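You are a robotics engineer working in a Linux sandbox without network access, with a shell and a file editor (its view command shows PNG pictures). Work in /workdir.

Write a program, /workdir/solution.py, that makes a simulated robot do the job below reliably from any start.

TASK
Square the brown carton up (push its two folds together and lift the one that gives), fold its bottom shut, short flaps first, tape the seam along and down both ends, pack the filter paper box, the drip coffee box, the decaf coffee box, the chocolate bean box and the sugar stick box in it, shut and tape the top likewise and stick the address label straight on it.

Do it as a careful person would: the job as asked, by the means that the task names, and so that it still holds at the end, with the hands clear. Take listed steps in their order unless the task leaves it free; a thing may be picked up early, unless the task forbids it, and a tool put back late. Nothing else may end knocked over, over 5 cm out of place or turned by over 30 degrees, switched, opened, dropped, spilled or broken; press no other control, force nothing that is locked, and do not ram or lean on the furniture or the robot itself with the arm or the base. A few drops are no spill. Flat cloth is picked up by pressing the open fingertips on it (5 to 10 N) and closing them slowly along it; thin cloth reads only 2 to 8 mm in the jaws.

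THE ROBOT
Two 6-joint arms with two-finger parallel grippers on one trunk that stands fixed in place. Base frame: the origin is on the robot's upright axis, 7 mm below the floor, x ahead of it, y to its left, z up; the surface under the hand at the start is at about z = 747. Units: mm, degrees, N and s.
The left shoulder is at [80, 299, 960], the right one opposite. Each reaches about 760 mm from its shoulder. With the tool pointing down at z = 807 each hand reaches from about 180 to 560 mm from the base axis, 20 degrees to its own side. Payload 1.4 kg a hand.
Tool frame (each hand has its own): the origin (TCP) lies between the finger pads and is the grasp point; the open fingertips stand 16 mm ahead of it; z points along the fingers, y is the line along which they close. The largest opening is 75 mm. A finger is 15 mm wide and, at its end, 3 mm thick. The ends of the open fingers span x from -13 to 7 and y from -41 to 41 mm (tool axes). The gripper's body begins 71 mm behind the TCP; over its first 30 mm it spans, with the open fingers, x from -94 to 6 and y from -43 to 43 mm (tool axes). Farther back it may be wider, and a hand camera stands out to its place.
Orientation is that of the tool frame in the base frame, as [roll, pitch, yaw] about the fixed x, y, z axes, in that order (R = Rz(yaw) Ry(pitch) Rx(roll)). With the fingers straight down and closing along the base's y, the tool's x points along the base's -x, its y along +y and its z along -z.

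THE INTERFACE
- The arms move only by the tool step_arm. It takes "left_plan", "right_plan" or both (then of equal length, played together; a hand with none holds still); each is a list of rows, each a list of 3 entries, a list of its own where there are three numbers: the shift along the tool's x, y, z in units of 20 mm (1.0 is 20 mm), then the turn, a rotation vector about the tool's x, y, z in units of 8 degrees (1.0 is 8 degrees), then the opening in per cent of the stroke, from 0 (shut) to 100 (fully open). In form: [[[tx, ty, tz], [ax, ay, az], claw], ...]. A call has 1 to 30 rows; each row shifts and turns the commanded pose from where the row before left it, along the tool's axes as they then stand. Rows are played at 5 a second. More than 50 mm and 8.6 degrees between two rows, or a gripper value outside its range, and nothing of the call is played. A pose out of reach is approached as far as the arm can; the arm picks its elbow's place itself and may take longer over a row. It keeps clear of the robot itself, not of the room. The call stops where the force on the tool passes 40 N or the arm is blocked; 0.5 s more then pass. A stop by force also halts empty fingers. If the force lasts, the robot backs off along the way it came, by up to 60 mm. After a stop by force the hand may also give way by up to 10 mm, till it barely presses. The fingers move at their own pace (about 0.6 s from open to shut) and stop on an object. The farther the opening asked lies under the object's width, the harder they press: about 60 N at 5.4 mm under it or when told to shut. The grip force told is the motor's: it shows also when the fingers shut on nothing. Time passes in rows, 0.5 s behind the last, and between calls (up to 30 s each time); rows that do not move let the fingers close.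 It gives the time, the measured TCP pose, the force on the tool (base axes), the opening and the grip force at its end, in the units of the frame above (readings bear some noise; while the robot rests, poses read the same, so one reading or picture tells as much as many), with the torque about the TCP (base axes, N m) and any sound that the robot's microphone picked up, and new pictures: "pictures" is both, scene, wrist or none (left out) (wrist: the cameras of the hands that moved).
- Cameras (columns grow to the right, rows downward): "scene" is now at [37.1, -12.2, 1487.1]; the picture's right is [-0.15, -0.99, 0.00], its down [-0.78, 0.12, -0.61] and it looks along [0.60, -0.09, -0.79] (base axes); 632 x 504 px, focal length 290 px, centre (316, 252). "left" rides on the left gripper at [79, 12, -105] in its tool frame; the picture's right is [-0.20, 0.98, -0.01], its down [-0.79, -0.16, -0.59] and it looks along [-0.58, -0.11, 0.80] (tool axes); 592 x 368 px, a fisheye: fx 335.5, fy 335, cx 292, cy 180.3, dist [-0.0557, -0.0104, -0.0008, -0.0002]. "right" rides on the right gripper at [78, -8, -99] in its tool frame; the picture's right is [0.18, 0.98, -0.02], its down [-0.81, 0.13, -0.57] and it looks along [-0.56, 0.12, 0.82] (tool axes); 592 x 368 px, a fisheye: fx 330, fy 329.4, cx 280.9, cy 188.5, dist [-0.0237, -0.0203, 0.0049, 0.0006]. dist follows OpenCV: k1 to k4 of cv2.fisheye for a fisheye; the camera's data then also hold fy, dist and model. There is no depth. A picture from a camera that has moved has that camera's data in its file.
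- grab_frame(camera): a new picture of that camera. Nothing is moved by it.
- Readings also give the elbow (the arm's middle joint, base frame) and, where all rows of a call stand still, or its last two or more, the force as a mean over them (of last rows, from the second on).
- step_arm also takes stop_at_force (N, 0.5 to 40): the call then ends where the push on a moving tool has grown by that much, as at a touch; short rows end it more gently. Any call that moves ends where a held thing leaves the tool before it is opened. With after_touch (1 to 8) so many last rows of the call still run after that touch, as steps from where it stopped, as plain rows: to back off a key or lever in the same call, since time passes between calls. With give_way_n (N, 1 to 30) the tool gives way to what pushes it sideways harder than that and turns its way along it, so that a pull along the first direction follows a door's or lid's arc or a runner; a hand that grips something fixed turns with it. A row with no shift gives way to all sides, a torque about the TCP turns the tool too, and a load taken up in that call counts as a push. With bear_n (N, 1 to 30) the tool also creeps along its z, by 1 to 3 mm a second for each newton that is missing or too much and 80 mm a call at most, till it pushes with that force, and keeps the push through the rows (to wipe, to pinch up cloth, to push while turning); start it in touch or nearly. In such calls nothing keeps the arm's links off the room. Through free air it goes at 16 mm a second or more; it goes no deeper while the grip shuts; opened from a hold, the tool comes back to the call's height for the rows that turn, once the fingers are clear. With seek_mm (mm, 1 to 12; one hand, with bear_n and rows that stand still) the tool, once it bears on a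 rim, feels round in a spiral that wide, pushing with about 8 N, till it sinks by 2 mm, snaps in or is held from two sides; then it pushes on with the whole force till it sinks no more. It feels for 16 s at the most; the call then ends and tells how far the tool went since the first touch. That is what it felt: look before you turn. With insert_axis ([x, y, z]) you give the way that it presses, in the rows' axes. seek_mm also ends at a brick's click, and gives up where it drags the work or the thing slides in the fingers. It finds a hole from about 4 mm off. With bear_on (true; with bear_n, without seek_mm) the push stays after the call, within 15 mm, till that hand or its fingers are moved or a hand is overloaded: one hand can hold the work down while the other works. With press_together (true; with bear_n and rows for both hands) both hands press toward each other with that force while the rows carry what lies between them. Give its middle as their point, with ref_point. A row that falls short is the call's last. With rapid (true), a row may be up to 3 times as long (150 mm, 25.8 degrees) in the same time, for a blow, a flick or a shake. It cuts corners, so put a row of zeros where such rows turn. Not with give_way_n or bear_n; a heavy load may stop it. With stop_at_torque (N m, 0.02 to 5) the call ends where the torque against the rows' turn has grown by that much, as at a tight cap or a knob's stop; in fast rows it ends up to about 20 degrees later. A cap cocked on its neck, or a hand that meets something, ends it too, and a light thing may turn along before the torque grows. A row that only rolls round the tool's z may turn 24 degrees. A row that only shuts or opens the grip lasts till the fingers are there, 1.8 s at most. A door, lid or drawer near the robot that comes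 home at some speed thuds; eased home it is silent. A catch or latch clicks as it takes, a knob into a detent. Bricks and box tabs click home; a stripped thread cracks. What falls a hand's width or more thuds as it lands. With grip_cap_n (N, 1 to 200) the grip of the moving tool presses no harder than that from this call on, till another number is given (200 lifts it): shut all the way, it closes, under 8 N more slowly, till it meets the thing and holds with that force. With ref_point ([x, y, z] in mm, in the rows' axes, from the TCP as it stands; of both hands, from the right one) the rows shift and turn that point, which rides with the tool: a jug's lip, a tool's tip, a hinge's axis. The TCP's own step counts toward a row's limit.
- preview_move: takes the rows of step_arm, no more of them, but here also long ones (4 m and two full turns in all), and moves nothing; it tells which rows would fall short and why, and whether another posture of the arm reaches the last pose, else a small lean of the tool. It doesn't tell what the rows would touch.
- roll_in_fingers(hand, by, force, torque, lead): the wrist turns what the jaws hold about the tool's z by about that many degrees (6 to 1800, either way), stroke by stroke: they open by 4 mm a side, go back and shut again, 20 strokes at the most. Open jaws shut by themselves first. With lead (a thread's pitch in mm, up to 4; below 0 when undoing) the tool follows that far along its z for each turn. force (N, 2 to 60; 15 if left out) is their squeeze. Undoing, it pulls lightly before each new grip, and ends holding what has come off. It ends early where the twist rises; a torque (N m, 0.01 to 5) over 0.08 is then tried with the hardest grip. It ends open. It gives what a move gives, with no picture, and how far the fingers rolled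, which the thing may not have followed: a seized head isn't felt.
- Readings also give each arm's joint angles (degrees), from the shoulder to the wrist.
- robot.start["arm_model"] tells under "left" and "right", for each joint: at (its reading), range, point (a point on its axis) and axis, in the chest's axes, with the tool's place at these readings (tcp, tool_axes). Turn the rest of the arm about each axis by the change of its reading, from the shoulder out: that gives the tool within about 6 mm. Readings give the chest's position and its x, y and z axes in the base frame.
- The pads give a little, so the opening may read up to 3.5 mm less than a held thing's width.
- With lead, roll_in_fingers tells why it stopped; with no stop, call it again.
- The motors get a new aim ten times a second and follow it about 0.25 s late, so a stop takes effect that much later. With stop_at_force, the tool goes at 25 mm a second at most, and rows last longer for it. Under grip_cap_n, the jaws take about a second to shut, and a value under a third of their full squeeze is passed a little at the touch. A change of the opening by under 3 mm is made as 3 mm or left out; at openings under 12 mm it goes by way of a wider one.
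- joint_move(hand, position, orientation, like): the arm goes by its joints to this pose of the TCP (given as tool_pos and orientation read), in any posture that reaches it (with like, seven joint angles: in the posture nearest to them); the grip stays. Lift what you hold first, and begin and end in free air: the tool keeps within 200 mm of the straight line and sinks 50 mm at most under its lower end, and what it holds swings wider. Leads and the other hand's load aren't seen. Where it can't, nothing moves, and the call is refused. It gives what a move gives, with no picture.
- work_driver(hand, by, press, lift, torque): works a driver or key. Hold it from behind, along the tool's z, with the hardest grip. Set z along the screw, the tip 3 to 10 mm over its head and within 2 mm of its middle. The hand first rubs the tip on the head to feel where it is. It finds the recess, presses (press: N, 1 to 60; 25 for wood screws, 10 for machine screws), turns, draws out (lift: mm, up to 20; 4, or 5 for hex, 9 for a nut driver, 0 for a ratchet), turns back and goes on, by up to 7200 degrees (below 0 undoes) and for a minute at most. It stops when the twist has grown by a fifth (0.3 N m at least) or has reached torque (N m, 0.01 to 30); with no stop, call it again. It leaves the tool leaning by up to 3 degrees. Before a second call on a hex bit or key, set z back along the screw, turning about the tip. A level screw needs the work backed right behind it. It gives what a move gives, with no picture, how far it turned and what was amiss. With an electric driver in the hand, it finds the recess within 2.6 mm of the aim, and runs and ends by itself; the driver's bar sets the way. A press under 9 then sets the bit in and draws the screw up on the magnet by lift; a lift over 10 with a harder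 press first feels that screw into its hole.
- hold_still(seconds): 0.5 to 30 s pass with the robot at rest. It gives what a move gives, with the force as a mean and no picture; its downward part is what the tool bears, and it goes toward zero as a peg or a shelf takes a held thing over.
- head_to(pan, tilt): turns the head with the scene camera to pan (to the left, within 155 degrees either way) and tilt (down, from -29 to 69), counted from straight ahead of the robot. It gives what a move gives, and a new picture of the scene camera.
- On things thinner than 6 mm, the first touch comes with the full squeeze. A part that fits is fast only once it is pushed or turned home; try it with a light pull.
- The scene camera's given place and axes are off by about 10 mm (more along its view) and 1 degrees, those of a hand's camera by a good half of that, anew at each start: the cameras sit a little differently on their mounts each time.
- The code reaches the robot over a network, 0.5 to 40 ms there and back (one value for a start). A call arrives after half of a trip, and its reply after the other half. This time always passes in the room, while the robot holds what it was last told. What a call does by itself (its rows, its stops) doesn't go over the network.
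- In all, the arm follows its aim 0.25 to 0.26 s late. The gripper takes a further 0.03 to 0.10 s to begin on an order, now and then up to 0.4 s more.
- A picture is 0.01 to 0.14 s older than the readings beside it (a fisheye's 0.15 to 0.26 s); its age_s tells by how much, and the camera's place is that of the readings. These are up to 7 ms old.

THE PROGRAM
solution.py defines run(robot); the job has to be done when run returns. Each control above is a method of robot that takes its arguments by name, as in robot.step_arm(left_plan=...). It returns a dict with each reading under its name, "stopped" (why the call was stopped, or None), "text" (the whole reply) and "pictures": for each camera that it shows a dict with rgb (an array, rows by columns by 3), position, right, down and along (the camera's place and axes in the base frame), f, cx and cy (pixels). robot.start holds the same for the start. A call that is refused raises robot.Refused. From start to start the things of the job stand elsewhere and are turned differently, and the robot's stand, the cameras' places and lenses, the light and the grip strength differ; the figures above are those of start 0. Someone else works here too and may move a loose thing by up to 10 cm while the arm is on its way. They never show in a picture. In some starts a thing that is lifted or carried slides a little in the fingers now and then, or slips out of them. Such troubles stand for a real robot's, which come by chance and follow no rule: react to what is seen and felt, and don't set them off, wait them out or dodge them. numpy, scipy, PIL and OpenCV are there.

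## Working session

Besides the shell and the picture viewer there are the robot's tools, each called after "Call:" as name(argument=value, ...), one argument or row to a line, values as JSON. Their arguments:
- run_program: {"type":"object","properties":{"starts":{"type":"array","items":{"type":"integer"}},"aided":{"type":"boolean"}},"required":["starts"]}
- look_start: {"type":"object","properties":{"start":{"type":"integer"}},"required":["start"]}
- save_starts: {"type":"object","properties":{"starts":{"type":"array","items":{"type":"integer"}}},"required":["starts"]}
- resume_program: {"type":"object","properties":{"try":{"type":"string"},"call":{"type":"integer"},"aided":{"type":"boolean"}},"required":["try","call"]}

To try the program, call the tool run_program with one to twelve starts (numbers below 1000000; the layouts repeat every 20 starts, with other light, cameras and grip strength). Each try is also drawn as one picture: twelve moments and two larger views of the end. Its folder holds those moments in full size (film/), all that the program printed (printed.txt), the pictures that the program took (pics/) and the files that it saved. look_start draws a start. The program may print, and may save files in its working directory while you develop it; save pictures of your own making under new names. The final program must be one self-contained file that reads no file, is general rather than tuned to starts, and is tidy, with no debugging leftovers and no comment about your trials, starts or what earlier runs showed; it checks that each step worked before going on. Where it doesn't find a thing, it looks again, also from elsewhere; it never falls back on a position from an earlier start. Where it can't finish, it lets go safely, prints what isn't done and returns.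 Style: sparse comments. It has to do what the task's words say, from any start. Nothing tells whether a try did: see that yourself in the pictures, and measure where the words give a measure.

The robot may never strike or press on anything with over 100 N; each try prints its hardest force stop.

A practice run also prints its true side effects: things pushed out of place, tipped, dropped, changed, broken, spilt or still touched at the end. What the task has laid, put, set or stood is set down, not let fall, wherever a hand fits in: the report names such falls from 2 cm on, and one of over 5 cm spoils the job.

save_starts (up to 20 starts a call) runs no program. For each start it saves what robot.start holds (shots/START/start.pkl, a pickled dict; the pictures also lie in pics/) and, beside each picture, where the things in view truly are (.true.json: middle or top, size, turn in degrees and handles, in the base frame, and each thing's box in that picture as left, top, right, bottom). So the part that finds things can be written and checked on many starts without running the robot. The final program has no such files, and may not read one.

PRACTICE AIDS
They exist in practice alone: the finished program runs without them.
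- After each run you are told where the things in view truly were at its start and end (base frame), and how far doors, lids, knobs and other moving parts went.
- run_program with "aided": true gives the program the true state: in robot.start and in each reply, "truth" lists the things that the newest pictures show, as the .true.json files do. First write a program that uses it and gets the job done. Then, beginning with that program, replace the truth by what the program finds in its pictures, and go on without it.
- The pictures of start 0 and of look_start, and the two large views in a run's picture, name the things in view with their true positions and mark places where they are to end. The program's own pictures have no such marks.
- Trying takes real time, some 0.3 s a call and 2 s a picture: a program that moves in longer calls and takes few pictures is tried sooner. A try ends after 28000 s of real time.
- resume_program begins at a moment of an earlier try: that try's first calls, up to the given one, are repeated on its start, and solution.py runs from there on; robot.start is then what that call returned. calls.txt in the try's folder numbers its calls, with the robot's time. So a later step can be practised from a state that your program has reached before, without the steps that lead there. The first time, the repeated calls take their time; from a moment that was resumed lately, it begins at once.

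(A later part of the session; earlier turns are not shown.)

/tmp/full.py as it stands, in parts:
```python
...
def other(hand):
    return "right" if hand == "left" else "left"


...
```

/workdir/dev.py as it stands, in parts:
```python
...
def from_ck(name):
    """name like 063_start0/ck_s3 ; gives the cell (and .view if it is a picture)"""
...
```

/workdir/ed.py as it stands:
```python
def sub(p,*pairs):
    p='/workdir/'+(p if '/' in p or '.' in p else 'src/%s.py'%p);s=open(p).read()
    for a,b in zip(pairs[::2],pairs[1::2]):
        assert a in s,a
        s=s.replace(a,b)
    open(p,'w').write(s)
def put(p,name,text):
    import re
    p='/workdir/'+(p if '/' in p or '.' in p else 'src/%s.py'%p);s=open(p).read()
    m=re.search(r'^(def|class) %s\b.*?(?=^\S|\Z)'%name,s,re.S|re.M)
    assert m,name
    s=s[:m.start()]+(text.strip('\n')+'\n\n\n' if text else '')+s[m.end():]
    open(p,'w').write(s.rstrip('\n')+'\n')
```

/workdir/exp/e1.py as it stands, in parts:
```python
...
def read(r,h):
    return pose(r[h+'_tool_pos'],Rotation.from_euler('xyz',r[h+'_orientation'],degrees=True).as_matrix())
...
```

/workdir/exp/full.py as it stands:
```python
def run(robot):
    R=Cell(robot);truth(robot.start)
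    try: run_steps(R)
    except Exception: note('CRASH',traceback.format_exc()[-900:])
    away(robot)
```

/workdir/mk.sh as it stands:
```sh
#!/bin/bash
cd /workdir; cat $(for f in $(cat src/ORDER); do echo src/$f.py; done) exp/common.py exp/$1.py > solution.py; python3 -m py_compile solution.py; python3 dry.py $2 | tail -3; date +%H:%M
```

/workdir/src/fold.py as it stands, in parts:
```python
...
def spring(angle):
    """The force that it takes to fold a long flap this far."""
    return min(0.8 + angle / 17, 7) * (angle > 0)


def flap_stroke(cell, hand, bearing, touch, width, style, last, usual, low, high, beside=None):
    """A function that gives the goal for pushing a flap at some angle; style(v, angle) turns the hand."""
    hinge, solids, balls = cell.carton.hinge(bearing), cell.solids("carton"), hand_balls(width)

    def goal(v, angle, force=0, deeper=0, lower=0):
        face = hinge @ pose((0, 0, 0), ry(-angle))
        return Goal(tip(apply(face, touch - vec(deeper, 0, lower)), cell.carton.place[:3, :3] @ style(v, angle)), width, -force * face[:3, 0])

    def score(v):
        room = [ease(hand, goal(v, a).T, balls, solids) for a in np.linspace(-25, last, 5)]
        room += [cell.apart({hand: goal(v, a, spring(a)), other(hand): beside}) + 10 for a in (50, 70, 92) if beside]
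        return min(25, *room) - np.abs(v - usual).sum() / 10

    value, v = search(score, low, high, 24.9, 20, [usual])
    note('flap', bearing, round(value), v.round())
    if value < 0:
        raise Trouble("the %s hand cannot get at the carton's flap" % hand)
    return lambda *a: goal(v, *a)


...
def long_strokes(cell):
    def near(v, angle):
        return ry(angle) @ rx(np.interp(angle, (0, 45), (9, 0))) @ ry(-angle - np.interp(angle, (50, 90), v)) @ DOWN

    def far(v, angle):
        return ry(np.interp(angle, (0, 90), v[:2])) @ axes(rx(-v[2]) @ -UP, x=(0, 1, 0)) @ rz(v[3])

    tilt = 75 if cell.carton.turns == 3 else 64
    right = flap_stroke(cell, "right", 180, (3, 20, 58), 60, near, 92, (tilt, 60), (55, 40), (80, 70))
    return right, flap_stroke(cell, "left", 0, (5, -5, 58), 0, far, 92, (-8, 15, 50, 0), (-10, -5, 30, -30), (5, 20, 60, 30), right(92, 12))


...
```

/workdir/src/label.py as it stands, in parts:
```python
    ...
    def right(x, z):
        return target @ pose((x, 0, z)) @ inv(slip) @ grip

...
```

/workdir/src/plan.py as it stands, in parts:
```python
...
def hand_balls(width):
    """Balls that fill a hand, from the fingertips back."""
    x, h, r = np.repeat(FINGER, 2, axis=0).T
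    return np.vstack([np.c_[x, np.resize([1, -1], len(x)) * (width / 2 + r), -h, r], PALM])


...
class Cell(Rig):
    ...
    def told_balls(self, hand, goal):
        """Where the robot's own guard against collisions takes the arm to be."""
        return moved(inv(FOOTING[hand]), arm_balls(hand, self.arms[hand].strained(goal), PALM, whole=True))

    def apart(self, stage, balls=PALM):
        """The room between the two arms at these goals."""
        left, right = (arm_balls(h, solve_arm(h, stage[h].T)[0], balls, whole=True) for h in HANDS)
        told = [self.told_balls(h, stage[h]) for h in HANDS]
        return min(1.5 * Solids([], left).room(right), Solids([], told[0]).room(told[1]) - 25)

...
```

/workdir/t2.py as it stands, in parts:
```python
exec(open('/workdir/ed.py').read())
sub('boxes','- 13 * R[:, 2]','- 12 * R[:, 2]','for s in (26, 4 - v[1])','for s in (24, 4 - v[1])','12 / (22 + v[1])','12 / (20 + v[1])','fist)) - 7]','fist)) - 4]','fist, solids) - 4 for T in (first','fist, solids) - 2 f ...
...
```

```bash
cd /workdir && cat src/rig.py src/plan.py src/things.py src/move.py
```

```text
class Trouble(Exception):
    pass


def reading(reply, hand):
    R = Rotation.from_euler("xyz", reply[hand + "_orientation"], degrees=True).as_matrix()
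    return FOOTING[hand] @ pose(reply[hand + "_tool_pos"], R)


def gap(A, B):
    return np.linalg.norm(B[:3, 3] - A[:3, 3]), np.linalg.norm(logr(A[:3, :3].T @ B[:3, :3]))


def nudge(a):
    return pose(a[:3], rotv(a[3:6]))


DOWN = axes((0, 0, -1), x=(-1, 0, 0))
STIFFNESS = np.radians([80.0, 80.0, 80.0, 10.0, 10.0, 10.0])
FRICTION = vec(0.33, 0.85, 0.6, 0.55, 0.55, 0.6)
SAG = vec(0, 0.1, 0.02, 0.35, 0.4, 0.3)
BACKLASH = vec(0.17, 0.04, 0, 0.04, 0.07, 0.05)
STROKE = 75.0


def droop(hand, q):
    weight = vec(0, 0, -10)
    lever = chain(hand, q)[-1][:3, :3] @ vec(-0.035, 0, -0.1)
    return SAG * (jacobian(hand, q).T @ np.r_[weight, np.cross(lever, weight)])


class Arm:
    """One arm: its calibration, and what it was last told."""

    def __init__(self, hand, reply):
        self.hand = hand
        self.mount = inv(reading(reply, hand)) @ View(reply["pictures"][hand]).T
        self.sent = reading(reply, hand)
        self.q = solve_arm(hand, self.sent)[0]
        self.heading = np.zeros(6)
        self.trim = np.zeros(6)
        self.push = np.zeros(6)
        self.load = (0.0, np.zeros(3))
        self.width = min(STROKE, reply[hand + "_opening"])

    def true_pose(self, q):
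        return chain(self.hand, q + ZERO[self.hand] + droop(self.hand, q) - BACKLASH * self.heading)[-1]

    @property
    def aim(self):
        return chain(self.hand, self.q + ZERO[self.hand] + droop(self.hand, self.q))[-1]

    def motor_angles(self, T):
        q, margin = solve_arm(self.hand, T)
        if margin < -0.5:
            raise Trouble("the %s hand cannot reach %s" % (self.hand, T[:3, 3].round()))
        return q - ZERO[self.hand] - droop(self.hand, q)

    def strain(self, q, T, push):
        lift = self.load[0] * UP
        return jacobian(self.hand, q).T @ (push + np.r_[lift, np.cross(T[:3, :3] @ self.load[1] / 1000, lift)]) / STIFFNESS

    def strained(self, goal):
        q = solve_arm(self.hand, goal.T)[0]
        return q + self.strain(q, goal.T, goal.push) - ZERO[self.hand]

    def rows(self, T, width, push):
        """Rows toward true pose T, led so as to beat the joints' friction and to push as asked."""
        q = self.motor_angles(T)
        self.heading = np.clip(self.heading + 5 * (q - self.q), -1, 1)
        self.trim *= np.exp(-np.abs(q - self.q) / 3)
        self.q, self.width, self.push = q, width, push
        lead = (FRICTION + BACKLASH) * self.heading + self.trim + self.strain(q, T, push)
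        q = np.clip(q + lead, LIMITS[:, 0] + 0.3, LIMITS[:, 1] - 0.3)
        q[2] = max(q[2], FORE_BEND + 8)
        return chain(self.hand, q)[-1]


class Rig:
    def __init__(self, robot):
        self.robot = robot
        self.last = robot.start
        self.arms = {h: Arm(h, robot.start) for h in HANDS}
        self.head, self.gaze = np.eye(4), None
        self.white = {}
        self.heard = []

    def call(self, name, **kw):
        reply = getattr(self.robot, name)(**kw)
        for line in reply["text"].splitlines():
            if line.startswith("heard: "):
                self.heard += line[7:].split(", ")
        if "left_tool_pos" in reply:
            self.last = reply
        return reply

    def joints(self, hand):
        return solve_arm(hand, reading(self.last, hand))[0]

    def at(self, hand):
        return self.arms[hand].true_pose(self.joints(hand))

    def aim(self, hand):
        return self.arms[hand].aim

    def opening(self, hand):
        return self.last[hand + "_opening"]

    def play(self, paths, **kw):
        """paths: for each hand a list of (true pose, opening in mm, wrench), all of one length."""
        goals = {h: [(self.arms[h].rows(*step), step[1]) for step in path] for h, path in paths.items()}
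        marks = {h: [(self.arms[h].sent, None)] for h in paths}
        for i in range(len(next(iter(paths.values())))):
            spans = [gap(marks[h][-1][0], goals[h][i][0]) for h in paths]
            n = max(1, math.ceil(max(max(d / 49, a / 8.4) for d, a in spans)))
            for h in paths:
                A, (B, width) = marks[h][-1][0], goals[h][i]
                marks[h] += [(blend(A, B, (k + 1) / n), width) for k in range(n)]
        total = len(next(iter(marks.values()))) - 1
        size = math.ceil(total / math.ceil(total / 30))
        for first in range(0, total, size):
            plans = {}
            for h in paths:
                part = marks[h][first:first + size + 1]
                steps = [(inv(A) @ B, width) for (A, _), (B, width) in zip(part, part[1:])]
                plans[h + "_plan"] = [[(D[:3, 3] / 20).tolist(), (logr(D[:3, :3]) / 8).tolist(),
                                       float(np.clip(100 * width / STROKE, 0, 100))] for D, width in steps]
                self.arms[h].sent = part[-1][0]
            try:
                reply = self.call("step_arm", **plans, **kw)
            except self.robot.Refused as refusal:
                reply = {"stopped": str(refusal)}
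            if reply["stopped"] or "out of reach" in reply["text"]:
                for h in paths:
                    self.resync(h)
                raise Trouble(reply["stopped"] or "an arm fell short of its goal")

    def resync(self, hand):
        arm = self.arms[hand]
        arm.sent, arm.q = reading(self.last, hand), self.joints(hand)
        arm.trim, arm.push = np.zeros(6), np.zeros(6)
        try:
            self.call("joint_move", hand=hand, position=list(self.last[hand + "_tool_pos"]),
                      orientation=list(self.last[hand + "_orientation"]), like=list(self.last[hand + "_joint angles"]))
        except self.robot.Refused as refusal:
            print("The %s arm keeps its last aim: %s" % (hand, refusal))

    def leg(self, hand, A, B, speed, joints):
        d, a = gap(A, B)
        n = max(1, math.ceil(max(5 * d / speed, a / min(7.5, max(2.5, speed / 12)))))
        if not joints:
            return n, lambda s: blend(A, B, s)
        qa, qb = solve_arm(hand, A)[0], solve_arm(hand, B)[0]
        return math.ceil(1.1 * n), lambda s: chain(hand, qa + s * (qb - qa))[-1]

    def move(self, goals, speed=150, joints=False, dwell=0, **kw):
        """goals: for each hand a list of Goal; the hands pass their goals together."""
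        goals = {h: [g if isinstance(g, Goal) else Goal(g) for g in (G if isinstance(G, list) else [G])]
                 for h, G in goals.items()}
        now = {h: (self.aim(h), self.arms[h].width, self.arms[h].push) for h in goals}
        paths = {h: [] for h in goals}
        for i in range(max(map(len, goals.values()))):
            stage = {h: G[min(i, len(G) - 1)] for h, G in goals.items()}
            pace = min([g.speed for g in stage.values() if g.speed] or [speed])
            for h, g in stage.items():
                self.arms[h].motor_angles(g.T)
            legs = {h: self.leg(h, now[h][0], g.T, pace, joints) for h, g in stage.items()}
            n = max([k for k, _ in legs.values()]
                    + [math.ceil(np.linalg.norm((g.push - now[h][2])[:3]) / 4) for h, g in stage.items()])
            for h, g in stage.items():
                _, width, push = now[h]
                width = width if g.width is None else g.width
                paths[h] += [(legs[h][1](s), width, push + s * (g.push - push)) for s in np.arange(1, n + 1) / n]
                now[h] = (g.T, width, g.push)
        for h, path in paths.items():
            path += path[-1:] * dwell
            for T, _, _ in path:
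                if solve_arm(h, T)[1] < -0.5:
                    raise Trouble("the %s hand cannot pass %s" % (h, T[:3, 3].round()))
        return self.play(paths, **kw)

    def go(self, hand, T, width=None, push=None, **kw):
        return self.move({hand: Goal(T, width, push)}, **kw)

    def grip(self, hand, width, **kw):
        arm = self.arms[hand]
        return self.play({hand: [(arm.aim, width, arm.push)] * (8 if kw else 4)}, **kw)

    def settle(self, *hands, within=1.2, tries=3):
        for _ in range(tries):
            off = [h for h in hands if gap(self.at(h), self.aim(h))[0] > within]
            if not off:
                break
            for h in off:
                arm = self.arms[h]
                error = arm.q + BACKLASH * arm.heading - self.joints(h)
                far = np.abs(error) > 0.1
                flip = far & (np.sign(error) * arm.heading < 0.9)
                arm.trim = np.clip(np.where(flip, 0, arm.trim + 0.8 * error * far), -2, 2)
                arm.heading = np.where(far, np.sign(error), arm.heading)
            self.play({h: [(self.aim(h), self.arms[h].width, self.arms[h].push)] for h in off})

    def look(self, camera="scene", gaze=(0, 56)):
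        if camera == "scene" and gaze != self.gaze:
            self.call("head_to", pan=gaze[0], tilt=gaze[1])
            self.gaze = gaze
        view = View(self.call("grab_frame", camera=camera)["pictures"][camera])
        view.camera, view.white = camera, self.white.get(camera)
        if camera == "scene":
            view.given = view.T
            view.T = view.T @ self.head
        else:
            view.q, view.heading = self.joints(camera), self.arms[camera].heading.copy()
            view.T = self.at(camera) @ self.arms[camera].mount
        view.hands = {h: (solve_arm(h, self.at(h))[0], self.opening(h)) for h in HANDS}
        return view


class Goal:
    """A true tool pose, an opening, and a force (base axes) to exert at a point (tool axes)."""

    def __init__(self, T, width=None, push=None, speed=None, at=(0, 0, 14)):
        self.T, self.width, self.speed = T, width, speed
        self.push = np.zeros(6) if push is None else np.r_[push, np.cross(T[:3, :3] @ at / 1000, push)]


NOTHING = np.zeros((0, 4))


class Block:
    def __init__(self, T, size):
        self.T, self.size = T, np.asarray(size, float)

    def corners(self):
        return apply(self.T, (np.indices((2, 2, 2)).reshape(3, 8).T - 0.5) * self.size)

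    def balls(self, step=35):
        grid = np.meshgrid(*[np.linspace(-s / 2, s / 2, 2 + int(s / step)) for s in self.size])
        return np.c_[apply(self.T, np.reshape(grid, (3, -1)).T), np.zeros(grid[0].size)]


class Solids:
    """Blocks and balls to keep clear of."""

    def __init__(self, blocks, balls=NOTHING):
        self.blocks, self.balls = list(blocks), balls
        self.axes = np.hstack([np.zeros((3, 0))] + [b.T[:3, :3] for b in blocks])
        self.middle = np.ravel([b.T[:3, 3] @ b.T[:3, :3] for b in blocks])
        self.half = np.ravel([b.size / 2 for b in blocks])

    def gaps(self, balls):
        near = np.full(len(balls), 1e3)
        if self.blocks:
            d = (np.abs(balls[:, :3] @ self.axes - self.middle) - self.half).reshape(len(balls), -1, 3)
            near = (np.sqrt((np.maximum(d, 0) ** 2).sum(2)) + np.minimum(d.max(2), 0)).min(1)
        if len(self.balls):
            near = np.minimum(near, (cdist(balls[:, :3], self.balls[:, :3]) - self.balls[:, 3]).min(1))
        return near - balls[:, 3]

    def room(self, balls):
        return self.gaps(balls).min()


FINGER = np.array([[5, -14, 2], [-2, -14, 2], [5, -5, 2.5], [-9, -5, 2.5], [4, 5, 3], [-19, 5, 3], [3, 20, 4],
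                   [-14, 20, 4], [-32, 20, 4], [0, 38, 7], [-25, 38, 7], [-50, 40, 7], [-6, 58, 13], [-30, 58, 13],
                   [-58, 58, 13], [-85, 61, 12]], float)
PALM = np.array([[x, y, -79, 11] for x in (-4, -44, -84) for y in (-33, 0, 33)]
                + [[-44, 0, -z, 31] for z in (105, 135, 166)]
                + [[-83, 0, -100, 14], [15, 0, -122, 9], [50, 0, -122, 9], [87, 0, -114, 24]], float)
PLATE = Block(pose((-60, 0, 880)), (420, 820, 24))
TRUNK = [Block(PLATE.T, PLATE.size + (38, 28, 36)), Block(pose((-20, 0, 1200)), (80, 80, 700))]


def moved(T, balls):
    return np.column_stack([apply(T, balls[:, :3]), balls[:, 3]])


def hand_balls(width):
    """Balls that fill a hand, from the fingertips back."""
    x, h, r = np.repeat(FINGER, 2, axis=0).T
    return np.vstack([np.c_[x, np.resize([1, -1], len(x)) * (width / 2 + r), -h, r], PALM])


def arm_balls(hand, q, tool_balls, whole=False):
    shoulder, elbow, wrist, knuckle, T = chain(hand, q)
    plane = rz(-side(hand) * q[0])
    motor = knuckle + 0.15 * (wrist - knuckle) - np.outer((52, 76), plane @ ry(q[1] + q[2] + q[3])[:, 0])
    fore = wrist + np.outer((0, 0.2, 0.4, 0.6, 0.8), elbow - 60 * plane @ ry(q[1] + q[2])[:, 0] - wrist)
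    upper = elbow + np.outer((0, 0.25, 0.5, 0.72, 0.94, 1.15), shoulder - elbow)
    links = np.column_stack([np.vstack([motor, fore, upper]), (34, 34, 38, 35, 35, 44, 48, 50, 44, 44, 46, 46, 46)])
    return np.vstack([moved(T, tool_balls), links if whole else links[:-3]])


def ease(hand, T, tool_balls, solids):
    """How far (mm) a pose is from the joints' limits, from the solids and from the arm's own root."""
    q, margin = solve_arm(hand, T)
    if margin < 0:
        return margin - 100
    balls = arm_balls(hand, q, tool_balls, whole=True)
    return min(3 * margin, solids.room(balls[:-3]), Solids([], balls[-6:]).room(balls[:len(tool_balls)]))


def search(score, low, high, enough=np.inf, samples=300, seeds=()):
    """The best score within the bounds, and where: random samples, then hill climbing from the best."""
    dice = np.random.default_rng(0)
    low, high = np.array(low, float), np.array(high, float)
    starts = [np.array(s, float) for s in seeds] + list(dice.uniform(low, high, (samples, len(low))))
    found = []
    for best, v in sorted(((score(v), v) for v in starts), key=lambda o: -o[0])[:4]:
        for step in 0.15 * np.geomspace(1, 0.05, 40 * len(low)):
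            if best >= enough:
                return best, v
            u = np.clip(v + dice.normal(0, step * (high - low)) * (dice.random(len(low)) < 0.6), low, high)
            value = score(u)
            if value > best:
                best, v = value, u
        found.append((best, v))
    return max(found, key=lambda o: o[0])


def best_of(options, score, enough):
    """The first option that scores enough, else the best one."""
    tried = []
    for option in options:
        tried.append((score(option), option))
        if tried[-1][0] >= enough:
            break
    return max(tried, key=lambda o: o[0])[1]


def route(hand, a, b, tool_balls, solids, margin=25):
    """Joint-space way from a to b that keeps clear; near its ends it may be as tight as they are."""
    ends = [(chain(hand, q)[-1], solids.room(arm_balls(hand, q, tool_balls)) - 2) for q in (a, b)]
    weights = vec(1.3, 1.3, 1, 0.8, 0.7, 0.6)

    def free(p, q):
        n = 2 + int(np.abs((q - p) * weights).max() / 2.5)
        for s in sorted(np.linspace(0, 1, n), key=lambda s: abs(s - 0.5)):
            T = chain(hand, p + s * (q - p))[-1]
            need = min([margin] + [c + 0.15 * np.dot(gap(T, E), (1, 2)) for E, c in ends])
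            balls = arm_balls(hand, p + s * (q - p), tool_balls, whole=True)
            if solids.room(balls[:-3]) < need or Solids([], balls[-6:]).room(balls[:len(tool_balls)]) < 0:
                return False
        return True

    if free(a, b):
        return [b]
    dice = np.random.default_rng(0)
    low, high = np.maximum(LIMITS[:, 0], (-70, -45, 30, -80, 0, -118)) + 4, LIMITS[:, 1] - 4
    trees = [[[a]], [[b]]]
    for attempt in range(900):
        near, far = trees[attempt % 2], trees[1 - attempt % 2]
        stem = near[dice.integers(len(near)) if attempt > 20 else 0]
        q = stem[-1] + dice.choice((0.3, 1, 1)) * (dice.uniform(0, 0.5) * (far[0][0] - stem[-1])
                                                   + dice.normal((0, -6, -4, 0, 0, 0), 12))
        if dice.random() < 0.35:
            q = solve_arm(hand, raised(chain(hand, stem[-1])[-1] @ nudge(dice.normal(0, 6, 6)), dice.uniform(10, 150)))[0]
        q = np.clip(q, low, high)
        if not free(stem[-1], q):
            continue
        near.append(stem + [q])
        for twig in sorted(far, key=lambda t: np.linalg.norm((t[-1] - q) * weights))[:2]:
            if free(q, twig[-1]):
                way = (near[-1] + twig[::-1])[::-1 if attempt % 2 else 1]
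                short, i = [], 0
                while i < len(way) - 1:
                    i = next(j for j in range(len(way) - 1, i, -1) if j == i + 1 or free(way[i], way[j]))
                    short.append(way[i])
                return short
    if margin > 5:
        return route(hand, a, b, tool_balls, solids, margin / 2.3)
    raise Trouble("the %s arm finds no free way" % hand)


def tip(p, R):
    """The tool pose that has the fingertips at p."""
    return pose(p, R) @ pose((0, 0, -16))


def raised(T, z):
    return pose((0, 0, z)) @ T


def slant(bearing, tilt, spin):
    """Tool axes: fingers down, the camera turned by spin from the robot's side, then tipped toward a bearing."""
    return rz(bearing) @ ry(-tilt) @ rz(spin - bearing) @ DOWN


def heading(T):
    return math.degrees(math.atan2(T[1, 0], T[0, 0]))


class Cell(Rig):
    """The robot among the things that it knows of."""

    def __init__(self, robot):
        super().__init__(robot)
        self.table, self.edges = None, None
        self.blocks = {"trunk": TRUNK}
        self.held = {h: NOTHING for h in HANDS}
        self.holding = {h: None for h in HANDS}
        self.flat = self.carton = self.card_light = self.gun_home = self.gun_grip = self.label = self.taken_at = self.doubted = None
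        self.packed, self.label_style, self.label_laid = [], None, False

    def solids(self, *skip, beside=None):
        blocks = [b for name, group in self.blocks.items() if name not in skip for b in group]
        if beside is None:
            return Solids(blocks)
        h = other(beside)
        balls = arm_balls(h, solve_arm(h, self.at(h))[0], self.tool_balls(h), whole=True)
        told = moved(FOOTING[beside], self.told_balls(h, Goal(self.aim(h), push=self.arms[h].push[:3])))
        return Solids(blocks, np.vstack([balls + (0, 0, 0, 8), told + (0, 0, 0, 15)]))

    def told_balls(self, hand, goal):
        """Where the robot's own guard against collisions takes the arm to be."""
        return moved(inv(FOOTING[hand]), arm_balls(hand, self.arms[hand].strained(goal), PALM, whole=True))

    def apart(self, stage, balls=PALM):
        """The room between the two arms at these goals."""
        left, right = (arm_balls(h, solve_arm(h, stage[h].T)[0], balls, whole=True) for h in HANDS)
        told = [self.told_balls(h, stage[h]) for h in HANDS]
        return min(1.5 * Solids([], left).room(right), Solids([], told[0]).room(told[1]) - 25)

    def inland(self, points):
        """How far these points lie inside the table's edges."""
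        return -(points[..., :2] @ self.edges[:, :2].T + self.edges[:, 2]).max(-1)

    def tool_balls(self, hand, width=0):
        return np.vstack([hand_balls(max(self.opening(hand), width)), self.held[hand]])

    def hold(self, hand, name=None, balls=NOTHING, weight=0.0, middle=(0, 0, 0)):
        self.holding[hand], self.held[hand], self.arms[hand].load = name, balls, (weight, np.array(middle, float))

    def travel(self, hand, T, width=None, speed=200, **kw):
        self.arms[hand].motor_angles(T)
        way = route(hand, solve_arm(hand, self.aim(hand))[0], solve_arm(hand, T)[0], self.tool_balls(hand, width or 0),
                    self.solids(beside=hand))
        return self.move({hand: [Goal(chain(hand, q)[-1], width) for q in way]}, joints=True, speed=speed, **kw)

    def rest(self, *hands):
        for h in hands or HANDS:
            T = chain(h, vec(*PARK))[-1]
            if not self.holding[h] and gap(T, self.aim(h))[0] > 15:
                self.travel(h, T)


LONG, WIDE, HIGH, FLAP, BOARD = 227.0, 157.0, 101.0, 76.0, 3.5


class Carton:
    """The squared carton. place: on the table under its middle, y along it; turns: quarter rolls about y;
    flaps: how far the short and long ones are folded, at the bottom and at the top."""

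    def __init__(self, place, turns=0, flaps=None, shear=0.0):
        self.place, self.turns, self.shear = place, turns, shear
        self.flaps = np.array([[90 * (turns > 1)] * 2, [0, 0]] if flaps is None else flaps, float)

    def at(self, place, turns=0):
        return Carton(place, self.turns + turns, self.flaps, self.shear)

    @property
    def ends(self):
        """How far it reaches along its own axis, at the bottom and at the top."""
        return vec(-1, 1) * (HIGH / 2 + np.maximum(FLAP * np.cos(np.radians(self.flaps.min(1))), BOARD))

    @property
    def height(self):
        return (WIDE / 2, HIGH / 2 + FLAP, WIDE / 2, HIGH / 2 + 2)[self.turns]

    @property
    def body(self):
        return self.place @ pose((0, 0, self.height), ry(90 * self.turns + 90))

    @property
    def rim(self):
        return pose(self.body[:3, 3] + (0, 0, HIGH / 2 + 1), self.place[:3, :3])

    @property
    def block(self):
        low, high = self.ends
        return Block(self.body @ pose((0, 0, (low + high) / 2)), (WIDE + 2, LONG + 6, high - low))

    def hinge(self, bearing):
        """The frame of the flap's hinge that lies this way from the middle: x outward, z up."""
        reach, drop = ((WIDE - BOARD) / 2, 0) if bearing % 180 == 0 else ((LONG - BOARD) / 2, 4)
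        return self.rim @ pose(rz(bearing) @ vec(reach, 0, -drop), rz(bearing))

    def shaft(self):
        """All that lies outside the open carton's walls and upright flaps."""
        return [Block(self.hinge(a) @ pose((150 - BOARD / 2, 0, FLAP - 100)), (300, 800, 200)) for a in (0, 90, 180, 270)]

    def parts(self):
        corners = Block(np.eye(4), (WIDE, LONG, HIGH)).corners()
        parts = [corners]
        for end, angles in zip((-1, 1), np.radians(self.flaps)):
            for axis, angle in zip((1, 0), angles):
                for s in (-1, 1):
                    edge = corners[(corners[:, 2] * end > 0) & (corners[:, axis] * s > 0)]
                    parts.append(np.vstack([edge, edge + FLAP * (end * math.cos(angle) * UP - s * math.sin(angle) * np.eye(3)[axis])]))
        skewed = self.body.copy()
        skewed[:3, 0] = skewed[:3, :3] @ rz(self.shear)[:, 0]
        return [apply(skewed, p) for p in parts]

    def lid(self):
        """The faces that look upward."""
        parts, end = self.parts(), self.turns // 2
        if self.turns % 2:
            return parts[3 + 4 * end:5 + 4 * end] * int(self.flaps[end, 1] > 40)
        corners = np.vstack(parts)
        return [corners[corners[:, 2] > corners[:, 2].max() - 5]]


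ROLLER, ROLLER_RADIUS = vec(140, -47, 0), 12.0
GUN_WEIGHT, GUN_MIDDLE = 4.6, vec(18, -3, -5)
GUN_BALLS = np.array([[x, -18, 0, 18] for x in range(-140, -20, 25)]
                     + [[31 + 35 * math.cos(a), 12 + 35 * math.sin(a), 0, 32] for a in np.arange(0, 6.28, 0.8)]
                     + [[110, -30, 0, 28], [140, -47, 15, 14], [140, -47, -15, 14]], float)


def gun_blocks(G):
    parts = ((-90, -18, -5), (135, 24, 40)), ((31, 8, 0), (112, 112, 58)), ((115, -35, 0), (80, 50, 58))
    return [Block(G @ pose(middle), size) for middle, size in parts]


BOXES = {"filter paper box": vec(100, 55, 28), "drip coffee box": vec(95, 52, 40), "decaf coffee box": vec(95, 52, 40),
         "chocolate bean box": vec(75, 48, 34), "sugar stick box": vec(85, 40, 30)}
LABEL, FEEDER = vec(100, 76, 0), vec(118, 120, 75)
RING = np.array([[math.cos(a), math.sin(a), 0] for a in np.linspace(0, 2 * math.pi, 24, endpoint=False)])


def gun_parts(G, view):
    """The red handle, the red face of the hub that shows in this view, and the roll."""
    face = math.copysign(27, apply(inv(G), view.T[:3, 3])[2])
    roll = np.vstack([55 * RING + (32, 11, z) for z in (-25, 25)])
    return [Block(G @ pose((-88, -18, 0)), (129, 18.5, 27)).corners(), apply(G, 35.5 * RING + (32, 11, face)), apply(G, roll)]


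def flat_block(flat):
    return Block(flat @ pose((0, -75, 5)), (253, 372, 10))


def sheet_block(foot):
    return Block(foot @ pose((0, 0, 0), ry(28)) @ pose((2, 0, 148)), (4, 420, 297))


def feeder_blocks(label):
    return [Block(label @ pose((33, 0, -FEEDER[2] / 2)), FEEDER), Block(label, LABEL + (0, 0, 4))]


BENCH = (462, 135, -2)


def spot(cell, x, y, yaw=0):
    return pose((x, y, cell.table), rz(yaw))


def together(cell, stages, **kw):
    return cell.move({h: [stage[h] for stage in stages] for h in HANDS}, **kw)


def carton_path(before, after, steps):
    """Poses of the carton's body on its way, each with the angle that it has rolled over its far lower edge."""
    rolled, way = after.turns - before.turns, []
    A, B = before.place @ pose((rolled * after.height, 0, 0)), after.place @ pose((-rolled * before.height, 0, 0))
    for s in np.linspace(0, 1, steps + 1):
        lift, angle = rolled * np.interp(s, (0, 0.55, 0.75), (8, 10, 14 if after.turns == 1 else 1)), 90 * rolled * s
        edge = blend(A, B, min(1, s + 0.6 * rolled * s)) @ pose((0, 0, lift), ry(angle))
        way.append((edge @ inv(A) @ before.body, angle))
    return [(before.body, 0)] + way + [(after.body, 90 * rolled)]


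def fist_on(hand, after, v, K, angle, off=0):
    """A fist on an end wall, level enough not to skid. Set off from each other, the fists keep a loose carton square."""
    s, facing = side(hand), axes(UP, x=np.cross(K[:3, 1], UP))
    x, z = {1: (10 * s, -35), 2: (52, 11), 3: (-8, 39)}[after.turns]
    spin = v[2] - s * min(angle, 86 - 10 * after.turns)
    return tip(apply(K, (x, s * (LONG / 2 + off), z)), facing @ rz(s * v[0]) @ rx(s * v[1]) @ axes((0, -s, 0), x=UP) @ rz(spin))


def fist_plan(cell, hand, before, after):
    fist, solids, path = hand_balls(0), cell.solids("carton"), carton_path(before, after, 3)
    marks = path + [(*path[0], 22), (*path[-1], 22)]

    def score(v):
        wall = Solids([Block(before.body, (400, LONG, 400))]).room(moved(fist_on(hand, after, v, *path[0]), fist[10:]))
        room = [ease(hand, fist_on(hand, after, v, *mark), fist, solids) for mark in marks]
        return min(20, 4 * wall, *room) - abs(v[0] - 20) / 3 - abs(v[1] - 3) / 3

    value, v = search(score, (5, -5, -180), (35, 13, 180), 18, 60)
    note('  fist', hand, round(value), v.round())
    if value < -15:
        raise Trouble("the %s hand cannot get at the carton's end" % hand)
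    return v


def move_carton(cell, after):
    """Slides the carton, or gives it a quarter roll, between both fists."""
    before, force = cell.carton, 6 + len(cell.packed)
    pull = 0.3 * len(cell.packed) * unit(after.place[:3, 3] - before.place[:3, 3] + UP / 1000)
    styles, path = {h: fist_plan(cell, h, before, after) for h in HANDS}, carton_path(before, after, 10)

    def stage(mark, off=0, push=0, pull=0):
        return {h: Goal(fist_on(h, after, styles[h], *mark, off), 0, pull - push * side(h) * mark[0][:3, 1]) for h in HANDS}

    for h in HANDS:
        cell.travel(h, stage(path[0], 22)[h].T, 0)
    confirm_carton(cell)
    cell.settle(*HANDS)
    together(cell, [stage(path[0]), stage(path[0], 0, force)], speed=40, dwell=2)
    together(cell, [stage(mark, 0, force, pull) for mark in path[:-1]], speed=50, dwell=2)
    show(cell, 'moved')
    together(cell, [stage(path[-1], 0, force, -UP)], speed=30, dwell=2)
    together(cell, [stage(path[-1]), stage(path[-1], 22)], speed=40)
    set_carton(cell, after)


def roll_carton(cell, turns):
    """Rolls the carton on, away from the robot, till it has made so many quarter turns."""
    def room(after):
        outline = moved(inv(carton.body), carton.block.balls(50))
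        return min(cell.solids("carton", "table").room(moved(K, outline)) for K, _ in carton_path(carton, after, 6)[2:])

    for _ in range(6):
        cell.rest()
        carton = see_carton(cell)
        if carton.turns >= turns:
            break
        places = [spot(cell, *BENCH) @ pose((-back, 0, 0)) for back in (0, 30, 60)]
        move_carton(cell, best_of([carton.at(place, 1) for place in places], room, 12))
    if carton.turns != turns:
        raise Trouble("the carton does not come to stand the right way up")


def to_bench(cell, good=lambda: False):
    bench = spot(cell, *BENCH)
    for attempt in range(4):
        cell.rest()
        carton = see_carton(cell)
        if attempt == 3 or np.all(np.less((*gap(carton.place, bench), abs(carton.shear)), (9, 3, 9))) or good():
            return
        move_carton(cell, carton.at(bench))
```

```bash
cd /workdir && cat exp/common.py && cat dev.py | head -80
```

```text
import os, sys, json, pickle, re, traceback
np.set_printoptions(precision=1,suppress=True,linewidth=200)
START=int(re.search(r'start(\d+)',os.getcwd()).group(1)) if 'start' in os.getcwd() else -1
DRY='DRY' in os.environ
LOG=open('log.txt','w')
def note(*a):
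    if DRY and str(a[0])=='>': return
    print(*a,file=LOG,flush=True)
KNOWN={}
def truth(r):
    T={t['name']:t for t in r.get('truth',[])}
    KNOWN.update(T)
    return T
def cstate(r):
    T=truth(r);s=''
    if 'brown carton' in T: c=T['brown carton'];s+='C%s y%g t%g '%(np.array(c['centre']).astype(int),c['yaw'],c['tilt'])
    for n,t in sorted(T.items()):
        if 'now' in t and abs(t['now'])>2.5 and 'carton' in n and not n.endswith('t wall'): s+=''.join(w[0] for w in n.split()[2:])+'=%.0f '%t['now']
    return s
def show(R,tag,hands=HANDS):
    if DRY: return
    r=R.last
    s='%s t=%.0f '%(tag,r['time_s'])
    for h in ([hands] if isinstance(hands,str) else hands):
        s+='%s%s e%s F%s o%.0f '%(h[0],R.at(h)[:3,3].round().astype(int),(R.at(h)[:3,3]-R.aim(h)[:3,3]).round().astype(int),np.array(r[h+'_force']).round().astype(int),r[h+'_opening'])
    note(re.sub(r'\[ +','[',re.sub(r' +',' ',s)),cstate(R.call('grab_frame',camera='scene')))
_call=Rig.call
NCALL=[0]
def call(self,name,**kw):
    r=_call(self,name,**kw);NCALL[0]+=1;truth(r)
    if DRY: self.heard+=['rip','rip','snap']
    extra=[l for l in r['text'].split('\n') if l and not re.match(r'(heard: (rip|, )+$|time_s|left_|right_|chest|head pan|left joints|right joints|stops so|stopped)',l) and 'mean' not in l and 'picture' not in l.lower()]
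    if (extra or r['stopped']) and name!='grab_frame': note('  !call',NCALL[0],(r['stopped'] or '')[:90],*[e.replace('approached as far as the arm can','')[:130] for e in extra])
    return r
Rig.call=call
_play=Rig.play
def play(self,paths,**kw):
    q={h:solve_arm(h,self.arms[h].sent)[0] for h in HANDS};m=999
    for i in range(0,len(next(iter(paths.values()))),2):
        for h,p in paths.items(): g=Goal(p[i][0]);g.push=p[i][2];q[h]=self.arms[h].strained(g)
        m=min(m,Solids([],moved(inv(FOOTING['left']),arm_balls('left',q['left'],PALM,True))).room(moved(inv(FOOTING['right']),arm_balls('right',q['right'],PALM,True))))
    if m<33: note('  tight',round(m),*['%s:%d'%(f.name,f.lineno) for f in traceback.extract_stack()[-5:-2]])
    return _play(self,paths,**kw)
Rig.play=play
def where(): return ' '.join('%s:%d'%(f.name,f.lineno) for f in traceback.extract_tb(sys.exc_info()[2])[1:5])
def away(robot): robot.head_to(pan=150,tilt=-20)
def flat_(o):
    if isinstance(o,dict): return {k:flat_(v) for k,v in o.items()}
    if isinstance(o,list): return [flat_(v) for v in o]
    if type(o).__name__ in ('Cell','Arm','Block','Carton','View'): return ('@',type(o).__name__,flat_({k:v for k,v in o.__dict__.items() if k not in('robot','last','rgb')}))
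    return o
def back_(o):
    if isinstance(o,dict): return {k:back_(v) for k,v in o.items()}
    if isinstance(o,list): return [back_(v) for v in o]
    if isinstance(o,tuple) and len(o)==3 and isinstance(o[0],str) and o[0]=='@':
        c=globals()[o[1]];x=c.__new__(c);x.__dict__.update(back_(o[2]));return x
    return o
def checkpoint(R,name,**extra):
    pickle.dump(dict(cal=(ZERO,FOOTING),cell=flat_(R),known=KNOWN,n=NCALL[0],start=START,extra=flat_(extra)),open('ck_%s.pkl'%name,'wb'))
def resumed(robot,path):
    d=pickle.load(open(path,'rb'));R=back_(d['cell']);R.robot=robot;R.last=robot.start
    KNOWN.update(d['known']);NCALL[0]=d['n'];ZERO.update(d['cal'][0]);FOOTING.update(d['cal'][1])
    if DRY:
        for h in HANDS:
            T=inv(FOOTING[h])@R.arms[h].sent;robot.put(h,T[:3,3],Rotation.from_matrix(T[:3,:3]));robot.r[h+'_opening']=R.arms[h].width
        R.last=dict(robot.r)
    return R,back_(d['extra'])
def tpose(n):
    t=KNOWN[n];return pose(t['centre'],rz(t['yaw']))
def bstate(R,name,F,h='left'):
    if DRY: return
    seen=name in truth(R.call('grab_frame',camera=h));t=KNOWN[name];D=inv(F)@tpose(name);note('   ',name[:5],D[:3,3].round(),round(wrap(heading(D),180)),'tilt',t['tilt'],'' if seen else 'UNSEEN')
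def snap(R,tag):
    if DRY: return
    R.look('right');R.look();t=KNOWN['address label'];note(tag,NCALL[0],(R.at('right')[:3,3]-R.aim('right')[:3,3]).round(),np.round(R.last['right_force']),round(R.opening('right'),1),{k:v for k,v in t.items() if k not in('name','box','size')})
def cached_ready(R):
    d=pickle.load(open('/workdir/cal/%d.pkl'%(START%20),'rb'));R.head=d['head']
    for h in HANDS: ZERO[h],R.arms[h].mount,FOOTING[h]=d[h];R.arms[h].sent=FOOTING[h]@R.arms[h].sent
    for h in HANDS: R.go(h, chain(h, vec(*PARK))[-1], STROKE, joints=True, speed=200)
    R.__dict__.update(back_(pickle.load(open('/workdir/cal/%d_seen.pkl'%(START%20),'rb'))))
if DRY:
    Rig.at=lambda s,h:s.aim(h)
    Rig.joints=lambda s,h:s.arms[h].q
    Rig.opening=lambda s,h:s.arms[h].width or (getattr(s,'dry_width',22) if s.holding[h] in BOXES or sys._getframe(1).f_code.co_name=='take_box' else 22 if s.holding[h] or sys._getframe(1).f_code.co_name=='grip_gun' else 3)
    if 'KEEP' not in os.environ:
        Rig.look=lambda *a,**k:None
        find_gun_in=lambda c,v,*a:c.gun_home
        find_label_in=lambda c,v,*a:c.label
        find_flat_in=lambda c,v:c.flat
        find_carton_in=lambda c,v,*a:c.carton
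        find_box_in=lambda c,v,n:c.blocks[n][0]
        confirm_box=lambda *a:None
        label_offset=lambda *a:np.eye(4)
        see_held_gun=lambda R,h:R.at(h)@inv(R.gun_grip)
else:
    _look=Rig.look
    def look(R,*a,**k):
        v=_look(R,*a,**k)
        if R.white: checkpoint(R,'v%d'%NCALL[0],view=v,png=cv2.imencode('.png',v.rgb)[1])
        return v
    Rig.look=look
    _see_carton=see_carton
    def see_carton(R):
        P0=R.carton.place;c=_see_carton(R);D=inv(P0)@c.place;s=''
        if 'brown carton' in KNOWN:
            t=KNOWN['brown carton'];yaw=wrap(t['yaw']+90,180)
            p=np.array(t['centre'])-rz(yaw)@ry(90*c.turns+90)@vec(77,3,0);s='err %s %d tilt %g'%((c.place[:2,3]-p[:2]).round(),round(heading(c.place)-yaw),t['tilt'])
        note('carton@%d'%NCALL[0],c.turns,c.place[:2,3].round(),round(heading(c.place)),'off',D[:2,3].round(),round(heading(D)),'shear',round(c.shear),c.flaps[c.turns//2].round(),s)
        return c
def run_steps(R,first=0,last=99,cached=False):
    for i,(name,step) in enumerate(STEPS):
        if first<=i<=last:
            note('STEP',i,name,'call',NCALL[0],'t',round(R.last['time_s']),time.strftime('%H:%M'),'cpu',round(time.process_time()));checkpoint(R,'s%d'%i)
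            if not persist(R,cached_ready if i==0 and (cached or DRY) else step,1 if DRY else TRIES): note('GAVE UP');break
    else: note('STEP',min(last+1,len(STEPS)),'END call',NCALL[0]);checkpoint(R,'s%d'%min(last+1,len(STEPS)))
TRIES=4
def vnote(*a):
    if 'KEEP' in os.environ: note(*a)
import sys,pickle,json,glob,os
for f in open('/workdir/src/ORDER').read().split():
    exec(open(f'/workdir/src/{f}.py').read())
from PIL import Image
np.set_printoptions(precision=2,suppress=True,linewidth=200)
def load(png):
    d=json.load(open(png[:-4]+'.json'));d['rgb']=np.array(Image.open(png).convert('RGB'));return View(d)
def tile(ims,cols,out='/workdir/v/a.png'):
    h=max(i.shape[0] for i in ims);w=max(i.shape[1] for i in ims)
    cols=min(cols,len(ims))
    W=np.zeros((h*((len(ims)+cols-1)//cols),w*cols,3),np.uint8)
    for k,i in enumerate(ims):
        if i.ndim==2:i=np.dstack([i]*3)
        W[(k//cols)*h:(k//cols)*h+i.shape[0],(k%cols)*w:(k%cols)*w+i.shape[1]]=i
    Image.fromarray(W).save(out)

def note(*a): print(*a)
class FakeRobot:
    def __init__(s,n): s.start=pickle.load(open(f'/workdir/shots/{n}/start.pkl','rb'))
def load_views(f):
    out=[]
    for d in pickle.load(open(f,'rb')):
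        v=View.__new__(View);v.__dict__.update(d);out.append(v)
    return out
def true_things(s):
    return {t['name']:t for c in ('scene','left','right') for t in json.load(open(f'/workdir/shots/{s}/pics/000_{c}.true.json'))['things']}

def ortho(v,F,xr,yr,z,s=3,grid=20):
    X,Y=np.meshgrid(np.arange(xr[0],xr[1],1/s),np.arange(yr[1],yr[0],-1/s))
    P=apply(F,np.dstack([X,Y,np.full_like(X,z)]))
    uv=v.project(P).astype(np.float32)
    im=cv2.remap(v.rgb,uv[...,0],uv[...,1],cv2.INTER_CUBIC)
    im=(255*(im/255.)**0.7).astype(np.uint8)
    if grid:
        for x in range(-(-xr[0]//grid)*grid,xr[1],grid):
            cv2.putText(im,str(x),(int((x-xr[0])*s)-10,10),0,0.35,(255,255,0))
            for y in range(-(-yr[0]//grid)*grid,yr[1],grid):
                cv2.circle(im,(int((x-xr[0])*s),int((yr[1]-y)*s)),1,(0,255,0),-1)
                cv2.putText(im,str(y),(0,int((yr[1]-y)*s)+4),0,0.35,(255,255,0))
    return im
def use_cal(s):
    d=pickle.load(open(f'/workdir/cal/{s}.pkl','rb'))
    for h in HANDS: ZERO[h],_,FOOTING[h]=d[h]
    return d
def layout(s,boxes=True):
    K=json.load(open(f'/workdir/cal/{s}_truth.json'))
    if isinstance(K,list): K={t['name']:t for t in K}
    K={**true_things(s),**K}
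    tp=lambda n:pose(K[n]['centre'],rz(K[n]['yaw']))
    c=Cell.__new__(Cell);c.table=min(t['foot_top_z'][0] for n,t in K.items() if n.endswith('box'))
    c.blocks={'trunk':TRUNK,'table':[Block(pose((600,0,c.table-50)),(1400,3000,100))]}
    for n,t in K.items():
        if n.endswith('box') and boxes: c.blocks[n]=[Block(tp(n),t['size'])]
    c.gun_home=tp('red tape gun');c.blocks['gun']=gun_blocks(c.gun_home)
    c.blocks['feeder']=[Block(tp('address label')@pose((0,20,-37)),(120,145,75))]
    k=K['brown carton inside'];c.flat=pose((*k['top'][:2],c.table),rz(k['yaw']+90))@pose((44.5,0,0))
    if boxes: c.blocks['carton']=[Block(c.flat@pose((0,-75,6)),(253,372,12))]
    c.K=K;return c
def from_ck(name):
    """name like 063_start0/ck_s3 ; gives the cell (and .view if it is a picture)"""
    os.environ['DRY']=os.environ['KEEP']='1';d=os.getcwd();os.chdir('/tmp/dry_start0')
    if 'back_' not in globals(): exec(open('/workdir/exp/common.py').read().replace("LOG=open('log.txt','w')","LOG=sys.stdout"),globals())
    os.chdir(d)
    if not name: return
    class F(FakeRobot):
        r={}
        def put(s,*a):pass
    c,x=resumed(F(0),(name if name[0]=='/' else '/workdir/runs/'+name)+'.pkl')
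    if 'view' in x: c.view=x['view'];c.view.rgb=cv2.imdecode(x['png'],1)
    return c
def why(c,h,T,balls,skip=()):
    q,m=solve_arm(h,T);B=arm_balls(h,q,balls);W=arm_balls(h,q,balls,True)
    g={n:Solids(bl).gaps(B) for n,bl in c.blocks.items() if n not in skip}
    n=min(g,key=lambda n:g[n].min());i=g[n].argmin()
    print(q.round(),round(m),n,round(g[n].min()),i,(B[i]-(0,0,c.table,0)).round(),T[:3,2].round(2),'self',round(Solids([],W[-6:]).room(W[:len(balls)])))
IMS=[]
def spy(size=260,only=None):
    """draw every match() into IMS"""
    global match
    M=match
```

```bash
cd /workdir && grep -n -B3 -A3 tight /tmp/dry_start15/log.txt | cut -c1-170 | head -60; sed -n 1660,1666p solution.py; cat dryall.sh
```

```text
22-flap -90.0 25 [16. 12.  0.]
23-flap 180 25 [64. 60.]
24-flap 0 23 [-10.  11.  50.  17.]
25:  tight 26 run_steps:2490 persist:2359 fold_bottom:1664
26-STEP 5 tape the bottom call 103 t 324 06:31 cpu 37
27-  gun hover [0. 0.]
28-steady 49 100 [  8.5 -40.6 -30.7  92.4  31.2 163. ]
--
54-STEP 10 stick the label on call 335 t 970 06:31 cpu 70
55-label plan 8 [38.3 28.1 -1.2 -0.9]
56-pin 2 [-56.1  13.7  59. ]
57:  tight 30 persist:2359 stick_label:2271 lay_label:2245
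58:  tight 32 stick_label:2271 lay_label:2246 go:383
59:  tight 27 persist:2359 stick_label:2271 lay_label:2248
60:  tight 32 lay_label:2249 rest:836 travel:830
61-STEP 11 END call 356
    together(cell, [{"left": far(a, spring(a)), "right": near(0, spring(a) * math.cos(math.radians(a)), 0, 85)}
                    for a in (0, 10, 25, 45, 70, 90)], speed=40, dwell=2)
    show(cell, 'far')
    cell.move({"left": far(92, 12), "right": [near(0, 0, -22, 85), near(-22)]}, speed=60)
    cell.move({"right": [near(a, spring(a)) for a in (0, 10, 25, 45, 70)]}, speed=40)
    press_long_flaps(cell, near, far)

#!/bin/bash
cd /workdir; cat $(for f in $(cat src/ORDER); do echo src/$f.py; done) exp/common.py exp/full.py > /tmp/full.py
echo ${@:-$(seq 0 19)} | tr ' ' '\n' | OMP_NUM_THREADS=1 OPENBLAS_NUM_THREADS=1 SOL=/tmp/full.py xargs -P2 -I{} sh -c 'python3 dry.py $((1000+{})) > /tmp/dryout{}.txt 2>&1'
```

```bash
cd /workdir && cat > /tmp/t1.py <<'E'
exec(open('/workdir/dev.py').read())
c=from_ck('/tmp/dry_start15/ck_s5')
near,far=long_strokes(c)
for a in (-22,0,10,25,45,70,92):
  for f in (7,12):
    L=c.told_balls('left',far(92,f));R=c.told_balls('right',near(a,spring(a)))
    D=cdist(L[:,:3],R[:,:3])-L[:,3:]-R[:,3]
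    i,j=np.unravel_index(D.argmin(),D.shape)
    print(a,f,round(D.min()),i,j,round(c.apart({'left':far(92,f),'right':near(a,spring(a))})),round(c.apart({'left':far(92,f),'right':near(a,spring(a))},hand_balls(60))))
E
python3 /tmp/t1.py
```

```text
flap 180 25 [64. 60.]
flap 0 23 [-10.  11.  50.  17.]
-22 7 54 23 17 29 29
-22 12 56 23 17 31 31
0 7 43 23 17 18 18
0 12 44 23 17 19 19
10 7 35 23 17 10 10
10 12 35 23 17 10 10
25 7 28 23 17 3 3
25 12 27 23 17 2 2
45 7 32 23 17 7 7
45 12 30 23 17 5 5
70 7 42 6 8 17 10
70 12 41 23 17 16 10
92 7 40 6 8 15 -4
92 12 38 6 8 13 -4
```

```bash
cd /workdir && cat > /tmp/e.py <<'E'
exec(open('/workdir/ed.py').read())
sub('fold','usual, low, high, beside=None):','usual, low, high, beside=()):',
'room += [cell.apart({hand: goal(v, a, spring(a)), other(hand): beside}) + 10 for a in (50, 70, 92) if beside]',
'room += [cell.apart({hand: goal(v, a, spring(a)), other(hand): mate}) + 10 for a, mate in beside]',
'''    return right, flap_stroke(cell, "left", 0, (5, -5, 58), 0, far, 92, (-8, 15, 50, 0), (-10, -5, 30, -30), (5, 20, 60, 30), right(92, 12))''',
'''    pairs = ((50, 92), (70, 92), (92, 92)) if cell.carton.turns == 3 else ((92, 25), (92, 45), (92, 92))
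    beside = [(a, right(b, spring(b))) for a, b in pairs]
    return right, flap_stroke(cell, "left", 0, (5, -5, 58), 0, far, 92, (-8, 15, 50, 0), (-10, -5, 30, -30), (5, 20, 60, 30), beside)''')
E
python3 /tmp/e.py; python3 /tmp/t1.py
```

```text
flap 180 25 [64. 60.]
flap 0 22 [-10.   7.  59.  11.]
-22 7 62 23 17 37 37
-22 12 63 23 17 38 38
0 7 52 23 17 27 27
0 12 53 23 17 28 28
10 7 45 23 17 20 20
10 12 45 23 17 20 20
25 7 40 23 17 15 15
25 12 38 23 17 13 13
45 7 46 23 17 21 21
45 12 43 23 17 18 18
70 7 48 6 8 23 10
70 12 55 22 17 30 10
92 7 42 6 8 17 -10
92 12 42 6 8 17 -10
```

```bash
cd /workdir && ./mk.sh full 15 && grep -E "tight|TROUBLE|CRASH|GAVE" /tmp/dry_start15/log.txt; rm -rf old/src_071; cp -r src old/src_071
```

```text
STEP 11 END call 356
STEP 11 END call 356
dry ok
06:34
  tight 30 persist:2361 stick_label:2273 lay_label:2247
  tight 32 stick_label:2273 lay_label:2248 go:383
  tight 27 persist:2361 stick_label:2273 lay_label:2250
  tight 32 lay_label:2251 rest:836 travel:830
```

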